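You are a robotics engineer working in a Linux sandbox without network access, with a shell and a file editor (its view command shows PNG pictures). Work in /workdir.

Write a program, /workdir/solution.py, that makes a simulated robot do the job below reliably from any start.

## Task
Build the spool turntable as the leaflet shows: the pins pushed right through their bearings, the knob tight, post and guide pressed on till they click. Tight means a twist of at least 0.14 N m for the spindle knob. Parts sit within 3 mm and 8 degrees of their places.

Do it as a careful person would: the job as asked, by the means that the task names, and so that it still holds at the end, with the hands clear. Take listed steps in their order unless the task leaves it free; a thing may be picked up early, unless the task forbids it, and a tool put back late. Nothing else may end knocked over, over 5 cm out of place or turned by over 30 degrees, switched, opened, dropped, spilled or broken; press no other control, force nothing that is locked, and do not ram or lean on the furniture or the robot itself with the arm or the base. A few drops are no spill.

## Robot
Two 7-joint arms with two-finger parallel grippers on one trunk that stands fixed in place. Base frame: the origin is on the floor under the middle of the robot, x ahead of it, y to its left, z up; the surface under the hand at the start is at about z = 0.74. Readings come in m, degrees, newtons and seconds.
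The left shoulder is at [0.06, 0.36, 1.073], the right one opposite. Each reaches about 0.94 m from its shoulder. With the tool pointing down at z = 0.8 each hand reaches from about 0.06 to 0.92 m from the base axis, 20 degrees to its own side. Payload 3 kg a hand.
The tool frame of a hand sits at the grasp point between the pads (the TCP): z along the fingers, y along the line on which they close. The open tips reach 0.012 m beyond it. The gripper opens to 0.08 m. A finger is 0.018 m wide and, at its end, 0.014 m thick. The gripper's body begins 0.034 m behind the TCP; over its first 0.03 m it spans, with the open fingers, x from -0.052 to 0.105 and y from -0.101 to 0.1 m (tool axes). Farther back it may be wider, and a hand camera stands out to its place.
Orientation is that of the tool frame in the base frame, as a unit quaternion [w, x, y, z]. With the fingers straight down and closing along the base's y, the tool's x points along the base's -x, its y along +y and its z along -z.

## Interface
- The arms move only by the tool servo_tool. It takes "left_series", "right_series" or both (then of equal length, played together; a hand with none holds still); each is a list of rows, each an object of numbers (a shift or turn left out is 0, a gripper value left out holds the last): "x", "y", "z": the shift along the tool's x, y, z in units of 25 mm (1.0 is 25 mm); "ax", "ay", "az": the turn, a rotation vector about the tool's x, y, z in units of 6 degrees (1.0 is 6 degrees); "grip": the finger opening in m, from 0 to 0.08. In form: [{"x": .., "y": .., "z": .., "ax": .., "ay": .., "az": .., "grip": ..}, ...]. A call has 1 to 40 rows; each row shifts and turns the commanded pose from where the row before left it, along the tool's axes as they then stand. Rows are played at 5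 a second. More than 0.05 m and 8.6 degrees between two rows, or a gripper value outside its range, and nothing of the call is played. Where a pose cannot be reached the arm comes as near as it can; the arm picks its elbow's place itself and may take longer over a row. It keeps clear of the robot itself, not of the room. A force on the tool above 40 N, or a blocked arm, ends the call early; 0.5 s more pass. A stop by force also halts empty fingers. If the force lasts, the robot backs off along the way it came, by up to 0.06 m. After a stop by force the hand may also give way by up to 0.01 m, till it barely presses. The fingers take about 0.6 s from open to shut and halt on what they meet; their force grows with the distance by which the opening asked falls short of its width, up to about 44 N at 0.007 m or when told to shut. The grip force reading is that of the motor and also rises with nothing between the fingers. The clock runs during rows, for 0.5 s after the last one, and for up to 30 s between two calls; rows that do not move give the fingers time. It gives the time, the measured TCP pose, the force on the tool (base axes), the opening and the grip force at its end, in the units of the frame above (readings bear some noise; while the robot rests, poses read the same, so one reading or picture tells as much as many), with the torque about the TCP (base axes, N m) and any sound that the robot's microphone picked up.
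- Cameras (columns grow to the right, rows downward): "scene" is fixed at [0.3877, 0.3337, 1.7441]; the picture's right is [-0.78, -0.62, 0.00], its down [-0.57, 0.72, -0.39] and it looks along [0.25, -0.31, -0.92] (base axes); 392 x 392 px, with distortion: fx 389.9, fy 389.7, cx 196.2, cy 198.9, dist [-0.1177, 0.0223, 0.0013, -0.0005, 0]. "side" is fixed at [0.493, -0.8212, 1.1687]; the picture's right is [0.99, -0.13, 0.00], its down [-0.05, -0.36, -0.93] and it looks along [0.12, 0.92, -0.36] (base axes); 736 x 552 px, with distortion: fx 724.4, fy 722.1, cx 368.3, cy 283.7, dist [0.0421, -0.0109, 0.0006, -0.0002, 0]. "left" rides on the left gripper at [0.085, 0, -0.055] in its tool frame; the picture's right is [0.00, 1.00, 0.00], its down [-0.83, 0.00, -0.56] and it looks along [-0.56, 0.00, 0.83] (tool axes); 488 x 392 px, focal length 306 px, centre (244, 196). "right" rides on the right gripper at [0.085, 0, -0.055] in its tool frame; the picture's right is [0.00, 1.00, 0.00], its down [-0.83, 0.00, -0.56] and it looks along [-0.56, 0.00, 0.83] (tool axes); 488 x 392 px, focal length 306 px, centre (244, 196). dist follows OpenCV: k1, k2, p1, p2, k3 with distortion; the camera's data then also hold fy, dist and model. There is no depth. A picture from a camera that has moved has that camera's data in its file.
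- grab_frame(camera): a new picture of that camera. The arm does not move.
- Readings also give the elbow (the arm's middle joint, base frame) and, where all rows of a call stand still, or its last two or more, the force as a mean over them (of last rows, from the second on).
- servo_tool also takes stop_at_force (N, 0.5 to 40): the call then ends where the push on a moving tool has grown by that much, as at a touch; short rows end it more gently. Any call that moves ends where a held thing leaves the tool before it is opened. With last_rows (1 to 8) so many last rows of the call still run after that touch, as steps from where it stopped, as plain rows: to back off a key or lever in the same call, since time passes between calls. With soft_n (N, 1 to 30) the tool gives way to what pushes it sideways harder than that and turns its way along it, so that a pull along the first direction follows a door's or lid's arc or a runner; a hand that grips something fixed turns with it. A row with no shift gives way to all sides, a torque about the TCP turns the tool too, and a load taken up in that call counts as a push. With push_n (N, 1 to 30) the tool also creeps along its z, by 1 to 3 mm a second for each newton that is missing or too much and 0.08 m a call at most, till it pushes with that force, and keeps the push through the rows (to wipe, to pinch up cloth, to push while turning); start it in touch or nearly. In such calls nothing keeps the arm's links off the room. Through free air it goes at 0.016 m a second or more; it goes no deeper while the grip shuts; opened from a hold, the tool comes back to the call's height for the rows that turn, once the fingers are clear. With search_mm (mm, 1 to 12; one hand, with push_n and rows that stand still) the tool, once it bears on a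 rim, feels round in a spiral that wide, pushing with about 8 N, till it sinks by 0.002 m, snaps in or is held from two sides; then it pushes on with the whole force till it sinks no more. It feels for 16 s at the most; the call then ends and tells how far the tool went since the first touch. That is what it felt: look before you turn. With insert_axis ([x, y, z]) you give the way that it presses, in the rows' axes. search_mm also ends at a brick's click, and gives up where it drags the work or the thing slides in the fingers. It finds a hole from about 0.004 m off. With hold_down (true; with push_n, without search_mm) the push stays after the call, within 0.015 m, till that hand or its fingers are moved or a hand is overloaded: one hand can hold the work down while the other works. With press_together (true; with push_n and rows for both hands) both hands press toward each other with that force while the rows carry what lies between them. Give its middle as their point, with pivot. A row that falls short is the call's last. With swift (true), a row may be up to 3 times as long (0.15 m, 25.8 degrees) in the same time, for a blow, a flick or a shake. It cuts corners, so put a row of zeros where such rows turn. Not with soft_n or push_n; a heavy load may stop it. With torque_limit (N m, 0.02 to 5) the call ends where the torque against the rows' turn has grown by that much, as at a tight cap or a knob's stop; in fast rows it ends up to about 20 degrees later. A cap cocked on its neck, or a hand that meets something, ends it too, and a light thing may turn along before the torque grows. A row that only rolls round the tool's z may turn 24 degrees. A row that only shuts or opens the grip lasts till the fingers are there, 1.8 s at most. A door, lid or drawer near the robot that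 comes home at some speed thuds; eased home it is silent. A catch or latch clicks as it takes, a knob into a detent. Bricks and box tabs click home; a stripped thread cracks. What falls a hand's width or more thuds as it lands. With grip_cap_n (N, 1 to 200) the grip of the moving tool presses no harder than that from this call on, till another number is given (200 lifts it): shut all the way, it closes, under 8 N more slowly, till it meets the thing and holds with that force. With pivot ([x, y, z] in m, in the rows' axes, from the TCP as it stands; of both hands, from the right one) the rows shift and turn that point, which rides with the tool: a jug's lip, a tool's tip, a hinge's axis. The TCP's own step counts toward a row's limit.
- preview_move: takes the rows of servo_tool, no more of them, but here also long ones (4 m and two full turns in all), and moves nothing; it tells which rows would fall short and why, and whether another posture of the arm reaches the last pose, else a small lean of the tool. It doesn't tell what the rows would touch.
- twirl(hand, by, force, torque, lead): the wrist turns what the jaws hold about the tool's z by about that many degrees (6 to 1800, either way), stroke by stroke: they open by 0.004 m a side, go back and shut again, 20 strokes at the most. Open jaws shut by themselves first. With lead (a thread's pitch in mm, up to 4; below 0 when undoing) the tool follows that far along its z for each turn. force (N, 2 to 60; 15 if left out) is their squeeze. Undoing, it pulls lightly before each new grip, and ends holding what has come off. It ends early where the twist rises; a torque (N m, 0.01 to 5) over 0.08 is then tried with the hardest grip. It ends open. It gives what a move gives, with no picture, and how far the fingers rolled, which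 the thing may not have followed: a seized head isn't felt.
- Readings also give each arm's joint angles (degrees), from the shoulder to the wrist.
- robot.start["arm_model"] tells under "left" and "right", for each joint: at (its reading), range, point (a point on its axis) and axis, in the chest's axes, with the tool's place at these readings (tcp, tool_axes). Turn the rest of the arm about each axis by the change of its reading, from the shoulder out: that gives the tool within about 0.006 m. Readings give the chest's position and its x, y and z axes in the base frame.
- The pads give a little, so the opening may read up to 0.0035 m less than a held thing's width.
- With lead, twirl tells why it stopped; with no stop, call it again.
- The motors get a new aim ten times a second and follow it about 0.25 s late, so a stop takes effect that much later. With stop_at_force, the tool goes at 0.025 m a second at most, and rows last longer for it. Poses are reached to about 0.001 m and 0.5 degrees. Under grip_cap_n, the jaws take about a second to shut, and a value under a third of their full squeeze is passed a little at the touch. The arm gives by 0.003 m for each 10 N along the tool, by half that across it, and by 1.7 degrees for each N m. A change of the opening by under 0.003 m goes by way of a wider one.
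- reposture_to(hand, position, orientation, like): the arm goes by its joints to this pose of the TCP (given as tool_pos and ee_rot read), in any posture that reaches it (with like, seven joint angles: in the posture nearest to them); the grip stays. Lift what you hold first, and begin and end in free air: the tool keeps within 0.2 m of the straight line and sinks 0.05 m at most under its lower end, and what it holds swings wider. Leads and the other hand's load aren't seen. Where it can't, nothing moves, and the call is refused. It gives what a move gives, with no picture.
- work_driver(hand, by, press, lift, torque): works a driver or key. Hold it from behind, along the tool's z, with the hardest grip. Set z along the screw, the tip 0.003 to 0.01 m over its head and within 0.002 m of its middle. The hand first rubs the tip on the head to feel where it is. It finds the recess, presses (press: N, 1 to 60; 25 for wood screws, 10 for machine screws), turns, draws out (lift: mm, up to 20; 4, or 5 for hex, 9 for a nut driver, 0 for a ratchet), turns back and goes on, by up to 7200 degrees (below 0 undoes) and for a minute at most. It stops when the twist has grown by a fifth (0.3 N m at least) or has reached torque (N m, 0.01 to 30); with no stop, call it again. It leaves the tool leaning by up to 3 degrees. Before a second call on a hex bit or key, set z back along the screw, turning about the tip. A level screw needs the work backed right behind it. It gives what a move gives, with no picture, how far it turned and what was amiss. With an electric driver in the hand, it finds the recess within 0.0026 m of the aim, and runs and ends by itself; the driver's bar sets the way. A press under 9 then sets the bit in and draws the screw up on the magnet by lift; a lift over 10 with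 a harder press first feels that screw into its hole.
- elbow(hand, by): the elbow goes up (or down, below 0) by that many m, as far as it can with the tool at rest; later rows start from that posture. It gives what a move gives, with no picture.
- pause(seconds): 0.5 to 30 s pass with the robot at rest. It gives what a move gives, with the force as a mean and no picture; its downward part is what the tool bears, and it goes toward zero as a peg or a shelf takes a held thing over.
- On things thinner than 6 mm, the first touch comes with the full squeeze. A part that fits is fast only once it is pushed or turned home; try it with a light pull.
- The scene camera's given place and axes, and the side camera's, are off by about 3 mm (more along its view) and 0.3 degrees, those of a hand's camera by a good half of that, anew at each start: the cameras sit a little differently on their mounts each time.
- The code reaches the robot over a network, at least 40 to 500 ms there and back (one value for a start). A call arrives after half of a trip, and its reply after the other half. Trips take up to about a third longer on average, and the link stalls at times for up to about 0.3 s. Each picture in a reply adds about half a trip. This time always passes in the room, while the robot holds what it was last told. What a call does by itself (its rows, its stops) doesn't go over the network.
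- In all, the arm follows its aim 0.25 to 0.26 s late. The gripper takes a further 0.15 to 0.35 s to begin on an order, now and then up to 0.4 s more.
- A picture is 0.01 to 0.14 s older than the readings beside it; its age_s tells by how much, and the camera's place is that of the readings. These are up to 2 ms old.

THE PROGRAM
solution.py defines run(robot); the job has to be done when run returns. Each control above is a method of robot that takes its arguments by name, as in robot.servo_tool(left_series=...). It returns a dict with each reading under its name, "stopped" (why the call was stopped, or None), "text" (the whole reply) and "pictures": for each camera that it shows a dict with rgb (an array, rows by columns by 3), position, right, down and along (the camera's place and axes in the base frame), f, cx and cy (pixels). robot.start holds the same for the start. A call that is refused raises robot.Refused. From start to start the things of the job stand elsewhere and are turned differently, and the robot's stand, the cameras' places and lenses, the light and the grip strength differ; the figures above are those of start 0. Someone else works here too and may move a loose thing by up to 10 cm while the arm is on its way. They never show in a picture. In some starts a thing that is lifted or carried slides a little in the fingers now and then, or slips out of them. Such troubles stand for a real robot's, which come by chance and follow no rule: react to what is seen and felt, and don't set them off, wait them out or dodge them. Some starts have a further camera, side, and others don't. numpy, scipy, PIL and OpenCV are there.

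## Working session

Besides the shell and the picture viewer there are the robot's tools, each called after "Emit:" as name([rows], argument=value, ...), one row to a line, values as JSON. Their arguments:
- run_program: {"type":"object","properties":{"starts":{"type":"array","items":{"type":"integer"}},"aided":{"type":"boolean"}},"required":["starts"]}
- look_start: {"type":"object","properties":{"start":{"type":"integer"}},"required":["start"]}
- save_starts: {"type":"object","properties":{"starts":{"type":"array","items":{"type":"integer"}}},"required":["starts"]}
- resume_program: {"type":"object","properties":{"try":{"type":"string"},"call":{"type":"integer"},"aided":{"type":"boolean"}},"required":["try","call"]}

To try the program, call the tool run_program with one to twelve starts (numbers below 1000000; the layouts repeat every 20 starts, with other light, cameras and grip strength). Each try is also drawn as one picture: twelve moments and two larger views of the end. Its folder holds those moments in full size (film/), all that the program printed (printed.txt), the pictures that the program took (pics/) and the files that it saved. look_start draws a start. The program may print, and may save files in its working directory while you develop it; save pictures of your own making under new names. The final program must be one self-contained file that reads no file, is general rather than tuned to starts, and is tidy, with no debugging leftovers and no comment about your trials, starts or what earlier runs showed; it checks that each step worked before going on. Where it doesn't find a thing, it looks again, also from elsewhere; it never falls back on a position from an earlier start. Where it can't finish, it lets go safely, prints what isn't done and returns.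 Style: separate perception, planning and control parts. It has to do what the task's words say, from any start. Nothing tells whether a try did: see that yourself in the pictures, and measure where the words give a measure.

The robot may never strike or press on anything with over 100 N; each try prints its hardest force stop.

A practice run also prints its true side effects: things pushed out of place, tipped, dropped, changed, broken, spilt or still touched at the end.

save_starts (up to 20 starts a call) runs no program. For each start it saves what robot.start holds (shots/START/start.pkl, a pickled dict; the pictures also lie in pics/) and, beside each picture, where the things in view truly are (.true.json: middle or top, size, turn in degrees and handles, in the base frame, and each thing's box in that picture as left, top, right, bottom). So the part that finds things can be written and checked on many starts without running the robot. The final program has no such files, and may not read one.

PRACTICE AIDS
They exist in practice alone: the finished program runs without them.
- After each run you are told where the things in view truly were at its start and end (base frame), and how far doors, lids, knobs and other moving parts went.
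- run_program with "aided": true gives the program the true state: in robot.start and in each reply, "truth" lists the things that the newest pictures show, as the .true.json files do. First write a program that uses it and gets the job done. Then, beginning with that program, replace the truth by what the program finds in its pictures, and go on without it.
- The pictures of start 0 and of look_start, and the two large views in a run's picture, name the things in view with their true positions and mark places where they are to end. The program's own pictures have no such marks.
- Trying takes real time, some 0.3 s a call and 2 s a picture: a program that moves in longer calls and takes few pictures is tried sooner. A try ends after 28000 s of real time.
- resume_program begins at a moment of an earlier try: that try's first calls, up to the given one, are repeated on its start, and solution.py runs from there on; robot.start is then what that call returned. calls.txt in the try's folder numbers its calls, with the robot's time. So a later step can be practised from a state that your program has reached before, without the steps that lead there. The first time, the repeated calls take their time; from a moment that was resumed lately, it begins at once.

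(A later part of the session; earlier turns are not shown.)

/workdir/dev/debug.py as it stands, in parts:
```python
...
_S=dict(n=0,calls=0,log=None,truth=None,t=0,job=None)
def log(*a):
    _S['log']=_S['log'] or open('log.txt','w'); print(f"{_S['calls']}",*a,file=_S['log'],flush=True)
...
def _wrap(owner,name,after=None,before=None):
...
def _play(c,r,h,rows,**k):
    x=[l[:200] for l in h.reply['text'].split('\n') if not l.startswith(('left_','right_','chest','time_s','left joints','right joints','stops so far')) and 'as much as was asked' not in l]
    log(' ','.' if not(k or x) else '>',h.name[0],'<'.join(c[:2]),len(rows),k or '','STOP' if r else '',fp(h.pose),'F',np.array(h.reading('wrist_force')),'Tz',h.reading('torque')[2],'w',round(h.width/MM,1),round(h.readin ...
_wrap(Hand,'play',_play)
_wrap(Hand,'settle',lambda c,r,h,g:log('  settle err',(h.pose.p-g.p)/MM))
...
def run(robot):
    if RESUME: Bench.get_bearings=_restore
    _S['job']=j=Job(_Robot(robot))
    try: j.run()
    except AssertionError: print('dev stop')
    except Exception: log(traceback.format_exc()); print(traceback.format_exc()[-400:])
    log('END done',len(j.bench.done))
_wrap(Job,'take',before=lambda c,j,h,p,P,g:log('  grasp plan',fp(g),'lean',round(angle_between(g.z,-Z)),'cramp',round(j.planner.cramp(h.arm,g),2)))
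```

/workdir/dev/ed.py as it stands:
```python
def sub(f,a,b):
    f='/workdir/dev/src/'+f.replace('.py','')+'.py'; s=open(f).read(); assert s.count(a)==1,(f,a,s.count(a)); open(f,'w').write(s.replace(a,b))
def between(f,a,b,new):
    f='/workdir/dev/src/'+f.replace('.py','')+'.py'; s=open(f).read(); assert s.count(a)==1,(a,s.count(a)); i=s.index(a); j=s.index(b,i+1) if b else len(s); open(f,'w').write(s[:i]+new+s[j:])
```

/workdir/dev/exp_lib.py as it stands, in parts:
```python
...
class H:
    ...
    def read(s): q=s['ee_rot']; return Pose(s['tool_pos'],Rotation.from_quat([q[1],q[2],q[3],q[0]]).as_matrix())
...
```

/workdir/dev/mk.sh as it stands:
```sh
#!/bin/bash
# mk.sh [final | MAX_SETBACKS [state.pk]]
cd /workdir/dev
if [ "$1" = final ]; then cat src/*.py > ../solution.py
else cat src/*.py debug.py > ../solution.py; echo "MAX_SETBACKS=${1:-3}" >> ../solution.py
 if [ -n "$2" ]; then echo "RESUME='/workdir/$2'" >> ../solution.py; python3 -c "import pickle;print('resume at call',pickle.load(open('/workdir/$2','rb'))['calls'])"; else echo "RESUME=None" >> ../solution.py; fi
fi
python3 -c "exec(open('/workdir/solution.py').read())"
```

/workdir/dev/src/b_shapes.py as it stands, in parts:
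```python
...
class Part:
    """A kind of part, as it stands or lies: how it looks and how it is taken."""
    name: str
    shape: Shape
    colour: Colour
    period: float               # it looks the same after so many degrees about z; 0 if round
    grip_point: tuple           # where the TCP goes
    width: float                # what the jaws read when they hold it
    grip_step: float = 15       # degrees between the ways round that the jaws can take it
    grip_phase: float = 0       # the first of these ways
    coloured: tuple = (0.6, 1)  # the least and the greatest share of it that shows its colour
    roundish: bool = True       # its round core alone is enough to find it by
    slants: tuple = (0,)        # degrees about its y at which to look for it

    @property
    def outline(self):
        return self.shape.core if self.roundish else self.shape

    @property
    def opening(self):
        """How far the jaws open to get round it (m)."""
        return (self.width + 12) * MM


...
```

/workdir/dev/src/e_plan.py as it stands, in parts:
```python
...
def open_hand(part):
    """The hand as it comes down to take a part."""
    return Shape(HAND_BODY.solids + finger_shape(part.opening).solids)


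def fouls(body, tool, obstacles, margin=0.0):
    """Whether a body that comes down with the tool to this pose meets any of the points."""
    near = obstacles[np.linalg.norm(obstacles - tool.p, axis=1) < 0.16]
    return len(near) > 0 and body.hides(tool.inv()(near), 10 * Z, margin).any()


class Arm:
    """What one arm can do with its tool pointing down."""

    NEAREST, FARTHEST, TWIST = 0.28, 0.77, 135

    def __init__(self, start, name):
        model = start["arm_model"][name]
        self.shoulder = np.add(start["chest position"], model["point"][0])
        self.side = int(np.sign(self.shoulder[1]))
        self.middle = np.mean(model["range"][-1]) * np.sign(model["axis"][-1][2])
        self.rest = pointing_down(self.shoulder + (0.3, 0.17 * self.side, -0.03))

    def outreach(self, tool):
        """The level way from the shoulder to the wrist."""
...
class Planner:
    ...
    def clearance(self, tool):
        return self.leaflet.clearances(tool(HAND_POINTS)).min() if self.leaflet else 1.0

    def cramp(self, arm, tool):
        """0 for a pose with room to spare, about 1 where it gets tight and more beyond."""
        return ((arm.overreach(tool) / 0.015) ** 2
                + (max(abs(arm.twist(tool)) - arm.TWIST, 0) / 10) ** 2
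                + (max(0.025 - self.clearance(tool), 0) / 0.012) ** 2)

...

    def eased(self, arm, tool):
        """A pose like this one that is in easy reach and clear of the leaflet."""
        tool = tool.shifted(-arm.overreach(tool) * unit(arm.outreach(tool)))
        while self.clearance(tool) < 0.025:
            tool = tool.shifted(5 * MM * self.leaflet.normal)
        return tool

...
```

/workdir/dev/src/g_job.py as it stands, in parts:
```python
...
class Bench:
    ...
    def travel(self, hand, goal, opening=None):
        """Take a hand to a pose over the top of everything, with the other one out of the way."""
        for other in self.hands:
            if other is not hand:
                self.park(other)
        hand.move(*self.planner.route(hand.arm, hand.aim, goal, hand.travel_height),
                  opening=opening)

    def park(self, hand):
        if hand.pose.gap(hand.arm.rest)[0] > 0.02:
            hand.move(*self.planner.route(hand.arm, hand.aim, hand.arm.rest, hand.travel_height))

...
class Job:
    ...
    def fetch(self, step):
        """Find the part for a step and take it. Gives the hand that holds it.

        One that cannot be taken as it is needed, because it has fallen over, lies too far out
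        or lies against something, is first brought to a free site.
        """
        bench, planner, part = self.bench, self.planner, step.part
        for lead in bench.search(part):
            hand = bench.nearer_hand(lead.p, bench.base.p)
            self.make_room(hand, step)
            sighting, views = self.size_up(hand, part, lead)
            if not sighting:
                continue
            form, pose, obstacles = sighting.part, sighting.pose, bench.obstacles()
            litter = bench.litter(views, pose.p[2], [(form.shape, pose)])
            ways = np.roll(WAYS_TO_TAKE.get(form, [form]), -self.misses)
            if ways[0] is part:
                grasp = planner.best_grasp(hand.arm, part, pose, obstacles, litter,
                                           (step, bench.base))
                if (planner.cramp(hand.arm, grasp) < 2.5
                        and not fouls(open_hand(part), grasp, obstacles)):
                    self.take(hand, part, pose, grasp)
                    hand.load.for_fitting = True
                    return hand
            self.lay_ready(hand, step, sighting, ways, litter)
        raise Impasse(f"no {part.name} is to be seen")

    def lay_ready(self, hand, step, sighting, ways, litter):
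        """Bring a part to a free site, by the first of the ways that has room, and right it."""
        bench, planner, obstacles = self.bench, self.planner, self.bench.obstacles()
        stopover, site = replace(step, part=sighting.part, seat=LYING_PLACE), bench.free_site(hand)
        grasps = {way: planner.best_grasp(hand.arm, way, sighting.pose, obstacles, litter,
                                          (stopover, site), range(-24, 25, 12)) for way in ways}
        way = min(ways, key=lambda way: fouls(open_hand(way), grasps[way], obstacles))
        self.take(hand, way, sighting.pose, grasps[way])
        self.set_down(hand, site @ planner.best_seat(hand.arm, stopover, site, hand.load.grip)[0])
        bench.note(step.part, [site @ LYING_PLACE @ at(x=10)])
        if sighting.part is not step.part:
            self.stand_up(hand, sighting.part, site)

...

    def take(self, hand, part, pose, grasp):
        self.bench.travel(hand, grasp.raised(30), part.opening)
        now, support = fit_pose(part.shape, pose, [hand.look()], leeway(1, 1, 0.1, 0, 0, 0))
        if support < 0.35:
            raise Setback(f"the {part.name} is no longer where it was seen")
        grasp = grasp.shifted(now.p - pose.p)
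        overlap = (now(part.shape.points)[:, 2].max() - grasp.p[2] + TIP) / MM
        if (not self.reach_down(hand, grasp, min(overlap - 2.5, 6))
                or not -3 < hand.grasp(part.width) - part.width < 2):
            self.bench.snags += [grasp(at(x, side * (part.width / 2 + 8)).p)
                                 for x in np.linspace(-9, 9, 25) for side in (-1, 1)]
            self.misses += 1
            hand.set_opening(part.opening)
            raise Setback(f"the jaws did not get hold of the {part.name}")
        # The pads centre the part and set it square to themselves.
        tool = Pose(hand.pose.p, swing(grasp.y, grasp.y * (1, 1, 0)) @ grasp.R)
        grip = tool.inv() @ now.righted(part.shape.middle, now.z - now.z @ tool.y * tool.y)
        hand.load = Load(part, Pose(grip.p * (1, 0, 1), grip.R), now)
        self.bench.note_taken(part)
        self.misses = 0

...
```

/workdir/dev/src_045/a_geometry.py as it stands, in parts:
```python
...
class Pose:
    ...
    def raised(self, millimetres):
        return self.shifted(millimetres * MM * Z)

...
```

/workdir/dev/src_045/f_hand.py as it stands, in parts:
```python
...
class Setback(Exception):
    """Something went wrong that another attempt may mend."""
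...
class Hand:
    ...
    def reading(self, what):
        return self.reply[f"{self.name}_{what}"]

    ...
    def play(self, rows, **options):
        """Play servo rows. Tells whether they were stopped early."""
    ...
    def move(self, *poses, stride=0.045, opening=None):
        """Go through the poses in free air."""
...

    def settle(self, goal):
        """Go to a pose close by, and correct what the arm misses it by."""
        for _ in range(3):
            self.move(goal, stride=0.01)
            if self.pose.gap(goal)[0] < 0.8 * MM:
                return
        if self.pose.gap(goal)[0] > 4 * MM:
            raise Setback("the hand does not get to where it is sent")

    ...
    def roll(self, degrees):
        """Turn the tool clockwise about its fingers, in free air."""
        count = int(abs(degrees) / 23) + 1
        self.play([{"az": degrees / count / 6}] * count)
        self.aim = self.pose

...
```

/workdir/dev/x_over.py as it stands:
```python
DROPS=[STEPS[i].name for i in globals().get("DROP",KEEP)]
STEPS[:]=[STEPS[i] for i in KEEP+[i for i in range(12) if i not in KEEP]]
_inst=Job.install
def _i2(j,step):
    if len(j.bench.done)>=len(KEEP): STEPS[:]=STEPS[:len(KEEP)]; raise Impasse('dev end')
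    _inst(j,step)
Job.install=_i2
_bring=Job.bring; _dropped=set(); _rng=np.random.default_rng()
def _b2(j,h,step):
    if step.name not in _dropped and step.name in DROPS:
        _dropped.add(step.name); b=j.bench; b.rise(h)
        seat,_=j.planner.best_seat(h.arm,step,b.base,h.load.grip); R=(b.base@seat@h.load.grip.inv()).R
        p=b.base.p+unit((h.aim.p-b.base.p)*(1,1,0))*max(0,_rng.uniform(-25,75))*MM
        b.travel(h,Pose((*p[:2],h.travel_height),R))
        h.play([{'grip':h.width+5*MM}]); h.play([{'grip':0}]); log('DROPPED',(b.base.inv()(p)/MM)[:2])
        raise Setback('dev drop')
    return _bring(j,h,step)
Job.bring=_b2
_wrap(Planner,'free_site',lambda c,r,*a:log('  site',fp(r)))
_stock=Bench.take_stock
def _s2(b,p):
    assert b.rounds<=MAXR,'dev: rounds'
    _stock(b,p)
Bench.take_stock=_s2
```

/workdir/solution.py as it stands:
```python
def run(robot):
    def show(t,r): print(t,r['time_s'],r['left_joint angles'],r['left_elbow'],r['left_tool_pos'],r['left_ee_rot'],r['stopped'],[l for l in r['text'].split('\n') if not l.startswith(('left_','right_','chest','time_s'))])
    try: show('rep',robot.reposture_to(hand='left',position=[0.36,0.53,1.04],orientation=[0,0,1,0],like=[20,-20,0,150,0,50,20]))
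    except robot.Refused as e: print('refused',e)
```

```bash
cd /workdir; cat > /tmp/e.py <<'E'
exec(open('/workdir/dev/ed.py').read())
sub('e_plan','''    NEAREST, FARTHEST, TWIST = 0.28, 0.77, 135
''','''    NEAREST, FARTHEST, TWIST = 0.28, 0.77, 135
    EASY_POSTURE = [0, -20, 0, 150, 0, 50, 0]
''')
sub('f_hand','''    @property
    def travel_height''','''    @property
    def is_contorted(self):
        """Whether the upper arm or the wrist has turned over, which leaves them little play."""
        joints = self.reading("joint angles")
        return max(abs(joints[2]), abs(joints[4])) > 130

    @property
    def travel_height''')
sub('f_hand','''    def settle(self, goal):''','''    def recover_posture(self):
        """Go to the rest pose by the joints, so as to arrive in an easy posture."""
        self.move(self.aim.raised(50))
        orientation = np.roll(Rotation.from_matrix(self.arm.rest.R).as_quat(), 1)
        try:
            self.reply = self.robot.reposture_to(
                hand=self.name, position=self.arm.rest.p.tolist(),
                orientation=orientation.tolist(), like=Arm.EASY_POSTURE)
        except self.robot.Refused as refusal:
            print(f"The {self.name} arm stays in its posture: {refusal}")
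        self.aim = self.pose

    def settle(self, goal):''')
sub('g_job','''                self.park(other)
        hand.move(''','''                self.park(other)
        if hand.is_contorted and (not hand.load or hand.load.failures):
            hand.recover_posture()
        hand.move(''')
sub('g_job','range(-24, 25, 12)) for way in ways}','range(-24, 37, 12)) for way in ways}')
sub('g_job','''        way = min(ways, key=lambda way: fouls(open_hand(way), grasps[way], obstacles))
''','''        way = max(ways, key=lambda way: planner.has_room(hand.arm, way, grasps[way], obstacles))
''')
sub('g_job','''                if (planner.cramp(hand.arm, grasp) < 2.5
                        and not fouls(open_hand(part), grasp, obstacles)):
''','''                if planner.has_room(hand.arm, part, grasp, obstacles):
''')
sub('e_plan','''    def eased(self, arm, tool):''','''    def has_room(self, arm, part, grasp, obstacles):
        return self.cramp(arm, grasp) < 2.5 and not fouls(open_hand(part), grasp, obstacles)

    def eased(self, arm, tool):''')
sub('g_job','''    def take(self, hand, part, pose, grasp):
''','''    def take(self, hand, part, pose, grasp):
        if self.planner.clearance(grasp) < 2 * MM:
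            raise Setback(f"the {part.name} lies too close to the leaflet")
''')
E
python3 /tmp/e.py; python3 - <<'E'
s=open('/workdir/dev/debug.py').read()
s=s.replace("'t',round(h.reply['time_s']),x or '')","'t',round(h.reply['time_s']),x or '')\n    J=np.abs(h.reading('joint angles')); _S['J']=np.maximum(_S.get('J',0),J)")
s=s.replace("log('END done',len(j.bench.done))","log('END done',len(j.bench.done),'J',_S['J'].round())")
s+="_wrap(Hand,'recover_posture',lambda c,r,h:log('  reposture site',h.reading('joint angles'),h.reply['stopped']),lambda c,h:log('  contorted site',h.reading('joint angles')))\n"
open('/workdir/dev/debug.py','w').write(s)
E
dev/mk.sh 14; echo "KEEP=[0,1,2,6,7,8,9,10,11]; DROP=[7,8,9,10,11]; MAXR=3" >> solution.py; cat dev/x_over.py >> solution.py; python3 - <<'E'
s=open('/workdir/solution.py').read()
s+='''
_run=run
def run(robot):
    global DROPS
    k=int(abs(robot.start['left_tool_pos'][0])*1e4)%2
    DROPS=[DROPS[i] for i in ([1,2,4],[2,3,4])[k]]
    _run(robot)
'''
open('/workdir/solution.py','w').write(s)
E
```

```text
(no output)
```

Emit:
run_program(starts=[64,66,72,74], aided=true)

```text
start 64: the program ran to its end; ended at 1032 s after 446 calls; force stops 0; side effects: none; picture: runs/049_start64/film.png
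truly, at the start (base frame, m): turntable base middle [0.536, 0.199, 0.772], turned -4.0 degrees; ball bearing middle [0.649, 0.555, 0.757], turned 0.0 degrees; axle pin middle [0.559, 0.555, 0.753], turned -180.0 degrees; ball bearing middle [0.649, 0.5, 0.757], turned 0.0 degrees; axle pin middle [0.559, 0.5, 0.753], turned -180.0 degrees; ball bearing middle [0.649, 0.445, 0.757], turned 0.0 degrees; axle pin middle [0.559, 0.445, 0.753], turned -180.0 degrees; spool platter middle [0.604, -0.035, 0.756], turned -103.0 degrees; ball bearing middle [0.612, 0.398, 0.749], turned -36.0 degrees; spool collar middle [0.77, -0.199, 0.747], turned 69.0 degrees; spindle knob middle [0.559, -0.198, 0.752], turned -83.0 degrees; guide post middle [0.651, 0.36, 0.777], turned -90.0 degrees; filament guide middle [0.579, 0.355, 0.762], turned 77.0 degrees; platter tray middle [0.594, -0.079, 0.746], turned -103.0 degrees; turntable leaflet middle [0.895, 0.207, 0.873], turned -98.0 degrees; bearing tray middle [0.59, 0.455, 0.748], turned -90.0 degrees
truly, at the end (base frame, m): turntable base middle [0.537, 0.199, 0.772], turned -1.0 degrees; ball bearing middle [0.534, 0.244, 0.761], turned -31.0 degrees; axle pin middle [0.559, 0.553, 0.753], turned 180.0 degrees; ball bearing middle [0.456, 0.2, 0.761], turned -91.0 degrees; axle pin middle [0.559, 0.499, 0.753], turned -180.0 degrees; ball bearing middle [0.532, 0.154, 0.761], turned 29.0 degrees; axle pin middle [0.559, 0.443, 0.753], turned 180.0 degrees; spool platter middle [0.508, 0.199, 0.782], turned 178.0 degrees; ball bearing middle [0.507, 0.199, 0.789], turned -49.0 degrees; spool collar middle [0.508, 0.199, 0.784], turned 152.0 degrees; spindle knob middle [0.507, 0.199, 0.801], turned 171.0 degrees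; guide post middle [0.629, 0.197, 0.78], turned -137.0 degrees; filament guide middle [0.629, 0.197, 0.815], turned -1.0 degrees; printed pulley middle [0.498, -0.53, 0.753], turned -90.0 degrees; printed cube middle [0.498, -0.62, 0.757], turned -82.0 degrees; cable clip packet middle [0.598, -0.525, 0.753], turned -86.0 degrees
truly, parts that move: white carton left top flap turns from 90 (shut) to 0 (open) degrees: 0 at the start, 0 to 0 on the way, 0 at the end
collar over the hub: dev drop.
knob tight on the spindle: dev drop.
guide clicked onto the post: dev drop.
Stopped: dev end.
The turntable is built.

start 66: the program ran to its end; ended at 1391 s after 546 calls; force stops 0; side effects: none; picture: runs/049_start66/film.png
truly, at the start (base frame, m): turntable base middle [0.385, -0.006, 0.772], turned 93.0 degrees; ball bearing middle [0.499, 0.405, 0.757], turned 2.0 degrees; axle pin middle [0.409, 0.402, 0.753], turned -178.0 degrees; ball bearing middle [0.501, 0.35, 0.757], turned 2.0 degrees; axle pin middle [0.411, 0.347, 0.753], turned -178.0 degrees; ball bearing middle [0.503, 0.295, 0.757], turned 2.0 degrees; axle pin middle [0.413, 0.292, 0.753], turned -178.0 degrees; spool platter middle [0.448, -0.235, 0.756], turned -90.0 degrees; ball bearing middle [0.442, 0.227, 0.749], turned -165.0 degrees; spool collar middle [0.38, -0.451, 0.747], turned 140.0 degrees; spindle knob middle [0.49, -0.362, 0.752], turned -155.0 degrees; guide post middle [0.507, 0.21, 0.777], turned -88.0 degrees; filament guide middle [0.427, 0.171, 0.762], turned 16.0 degrees; turntable leaflet middle [0.731, -0.049, 0.873], turned -83.0 degrees; platter tray middle [0.448, -0.28, 0.746], turned -90.0 degrees; bearing tray middle [0.444, 0.303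, 0.748], turned -88.0 degrees
truly, at the end (base frame, m): turntable base middle [0.377, -0.002, 0.772], turned 102.0 degrees; ball bearing middle [0.422, 0.004, 0.761], turned 132.0 degrees; axle pin middle [0.41, 0.401, 0.753], turned -178.0 degrees; ball bearing middle [0.394, -0.081, 0.761], turned 12.0 degrees; axle pin middle [0.411, 0.346, 0.753], turned -178.0 degrees; ball bearing middle [0.334, -0.015, 0.761], turned -108.0 degrees; axle pin middle [0.413, 0.291, 0.753], turned -178.0 degrees; spool platter middle [0.383, -0.031, 0.782], turned -137.0 degrees; spool collar middle [0.382, -0.031, 0.784], turned 92.0 degrees; spindle knob middle [0.383, -0.031, 0.801], turned 137.0 degrees; guide post middle [0.358, 0.088, 0.78], turned 115.0 degrees; filament guide middle [0.358, 0.088, 0.815], turned 102.0 degrees; printed pulley middle [0.348, -0.68, 0.753], turned -90.0 degrees; cable clip packet middle [0.448, -0.675, 0.753], turned -86.0 degrees; green wiping cloth middle [0.406, 0.732, 0.763], its own corners [[0.366, 0.837, 0.742], [0.371, 0.749, 0.741], [0.47, 0.653, 0.741], [0.378, 0.778, 0.764]], 18% lying open; shipping label middle [0.586, -0.71, 0.815], turned -90.0 degrees
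bearing in the hub: the part does not show in its place.
knob tight on the spindle: dev drop.
post clicked into its socket: dev drop.
post clicked into its socket: the post is no longer where it was seen.
guide clicked onto the post: dev drop.
Stopped: dev end.
The turntable is built.

start 72: the program ran to its end; ended at 812 s after 410 calls; force stops 0; side effects: none; picture: runs/049_start72/film.png
truly, at the start (base frame, m): turntable base middle [0.619, -0.003, 0.772], turned -177.0 degrees; ball bearing middle [0.691, 0.374, 0.757], turned 5.0 degrees; axle pin middle [0.601, 0.366, 0.753], turned -175.0 degrees; ball bearing middle [0.696, 0.319, 0.757], turned 5.0 degrees; axle pin middle [0.606, 0.311, 0.753], turned -175.0 degrees; ball bearing middle [0.701, 0.265, 0.757], turned 5.0 degrees; axle pin middle [0.611, 0.256, 0.753], turned -175.0 degrees; spool platter middle [0.67, -0.23, 0.756], turned -153.0 degrees; ball bearing middle [0.658, 0.221, 0.749], turned -85.0 degrees; spool collar middle [0.582, -0.503, 0.747], turned -8.0 degrees; spindle knob middle [0.499, -0.387, 0.746], turned 2.0 degrees; guide post middle [0.71, 0.18, 0.777], turned -85.0 degrees; filament guide middle [0.569, 0.197, 0.762], turned 47.0 degrees; platter tray middle [0.648, -0.28, 0.746], turned -90.0 degrees; bearing tray middle [0.641, 0.269, 0.748], turned -85.0 degrees
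truly, at the end (base frame, m): turntable base middle [0.624, -0.006, 0.772], turned -179.0 degrees; ball bearing middle [0.627, 0.038, 0.761], turned 30.0 degrees; axle pin middle [0.602, 0.365, 0.753], turned -174.0 degrees; ball bearing middle [0.629, -0.051, 0.761], turned 151.0 degrees; axle pin middle [0.607, 0.309, 0.753], turned -175.0 degrees; ball bearing middle [0.706, -0.005, 0.761], turned -89.0 degrees; axle pin middle [0.611, 0.256, 0.753], turned -175.0 degrees; spool platter middle [0.654, -0.006, 0.782], turned -180.0 degrees; ball bearing middle [0.654, -0.006, 0.789], turned -5.0 degrees; spool collar middle [0.654, -0.006, 0.784], turned 105.0 degrees; spindle knob middle [0.636, -0.034, 0.792], turned -128.0 degrees; guide post middle [0.71, 0.177, 0.777], turned -84.0 degrees; filament guide middle [0.569, 0.195, 0.762], turned 46.0 degrees; green wiping cloth middle [0.606, 0.732, 0.763], its own corners [[0.566, 0.837, 0.742], [0.571, 0.75, 0.741], [0.67, 0.653, 0.741], [0.578, 0.778, 0.764]], 18% lying open; cloth tray middle [0.888, 0.725, 0.752], turned -90.0 degrees; bearing tray middle [0.642, 0.267, 0.748], turned -85.0 degrees
collar over the hub: dev drop.
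knob tight on the spindle: dev drop.
dev stop

start 74: the program ran to its end; ended at 1013 s after 470 calls; force stops 0; side effects: none; picture: runs/049_start74/film.png
truly, at the start (base frame, m): turntable base middle [0.624, 0.047, 0.772], turned 180.0 degrees; ball bearing middle [0.59, 0.395, 0.757], turned -5.0 degrees; axle pin middle [0.5, 0.403, 0.753], turned 175.0 degrees; ball bearing middle [0.585, 0.34, 0.757], turned -5.0 degrees; axle pin middle [0.495, 0.348, 0.753], turned 175.0 degrees; ball bearing middle [0.58, 0.285, 0.757], turned -5.0 degrees; axle pin middle [0.49, 0.293, 0.753], turned 175.0 degrees; spool platter middle [0.526, -0.196, 0.756], turned -179.0 degrees; ball bearing middle [0.53, 0.25, 0.749], turned -95.0 degrees; spool collar middle [0.589, -0.365, 0.753], turned -91.0 degrees; spindle knob middle [0.619, -0.47, 0.746], turned -124.0 degrees; guide post middle [0.574, 0.201, 0.777], turned -95.0 degrees; filament guide middle [0.472, 0.172, 0.762], turned 83.0 degrees; platter tray middle [0.538, -0.25, 0.746], turned -103.0 degrees; bearing tray middle [0.523, 0.3, 0.748], turned -95.0 degrees; turntable leaflet middle [0.889, 0.058, 0.873], turned -80.0 degrees
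truly, at the end (base frame, m): turntable base middle [0.626, 0.043, 0.772], turned -172.0 degrees; ball bearing middle [0.636, -0.001, 0.761], turned -22.0 degrees; axle pin middle [0.5, 0.402, 0.753], turned 175.0 degrees; ball bearing middle [0.707, 0.054, 0.761], turned -82.0 degrees; axle pin middle [0.495, 0.347, 0.753], turned 175.0 degrees; ball bearing middle [0.624, 0.088, 0.761], turned 38.0 degrees; axle pin middle [0.49, 0.292, 0.753], turned 175.0 degrees; spool platter middle [0.655, 0.047, 0.782], turned 128.0 degrees; ball bearing middle [0.656, 0.047, 0.789], turned -118.0 degrees; spool collar middle [0.655, 0.047, 0.784], turned -130.0 degrees; spindle knob middle [0.656, 0.047, 0.801], turned -136.0 degrees; guide post middle [0.535, 0.03, 0.78], turned 19.0 degrees; filament guide middle [0.535, 0.03, 0.815], turned 8.0 degrees; printed pulley middle [0.448, -0.68, 0.753], turned -90.0 degrees; cable clip packet middle [0.548, -0.675, 0.753], turned -86.0 degrees; green wiping cloth middle [0.506, 0.732, 0.763], its own corners [[0.466, 0.837, 0.742], [0.471, 0.75, 0.741], [0.57, 0.653, 0.741], [0.478, 0.778, 0.764]], 18% lying open
knob tight on the spindle: dev drop.
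post clicked into its socket: dev drop.
guide clicked onto the post: dev drop.
Stopped: dev end.
The turntable is built.
```

```bash
cd /workdir && ls && wc -l dev/src/*.py && cat dev/mk.sh && grep -h "END\|contorted" runs/049*/log.txt
```

```text
__pycache__
dev
pics
runs
shots
solution.py
start0
v
  253 dev/src/a_geometry.py
  157 dev/src/b_shapes.py
  206 dev/src/c_camera.py
  254 dev/src/d_find.py
  230 dev/src/e_plan.py
  187 dev/src/f_hand.py
  644 dev/src/g_job.py
 1931 total
#!/bin/bash
# mk.sh [final | MAX_SETBACKS [state.pk]]
cd /workdir/dev
if [ "$1" = final ]; then cat src/*.py > ../solution.py
else cat src/*.py debug.py > ../solution.py; echo "MAX_SETBACKS=${1:-3}" >> ../solution.py
 if [ -n "$2" ]; then echo "RESUME='/workdir/$2'" >> ../solution.py; python3 -c "import pickle;print('resume at call',pickle.load(open('/workdir/$2','rb'))['calls'])"; else echo "RESUME=None" >> ../solution.py; fi
fi
python3 -c "exec(open('/workdir/solution.py').read())"
91   contorted site [121.5, -42.4, -138.5, 105.2, -37.5, 46.9, 90.9]
446 END done 9 J [122.  57. 138. 174.  52.  80. 156.]
546 END done 9 J [ 66.  81.  49. 174.  44. 124. 165.]
410 END done 6 J [ 43.  57.  40. 160.  37.  91. 153.]
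470 END done 9 J [ 54.  69.  50. 156.  74.  80. 152.]
```

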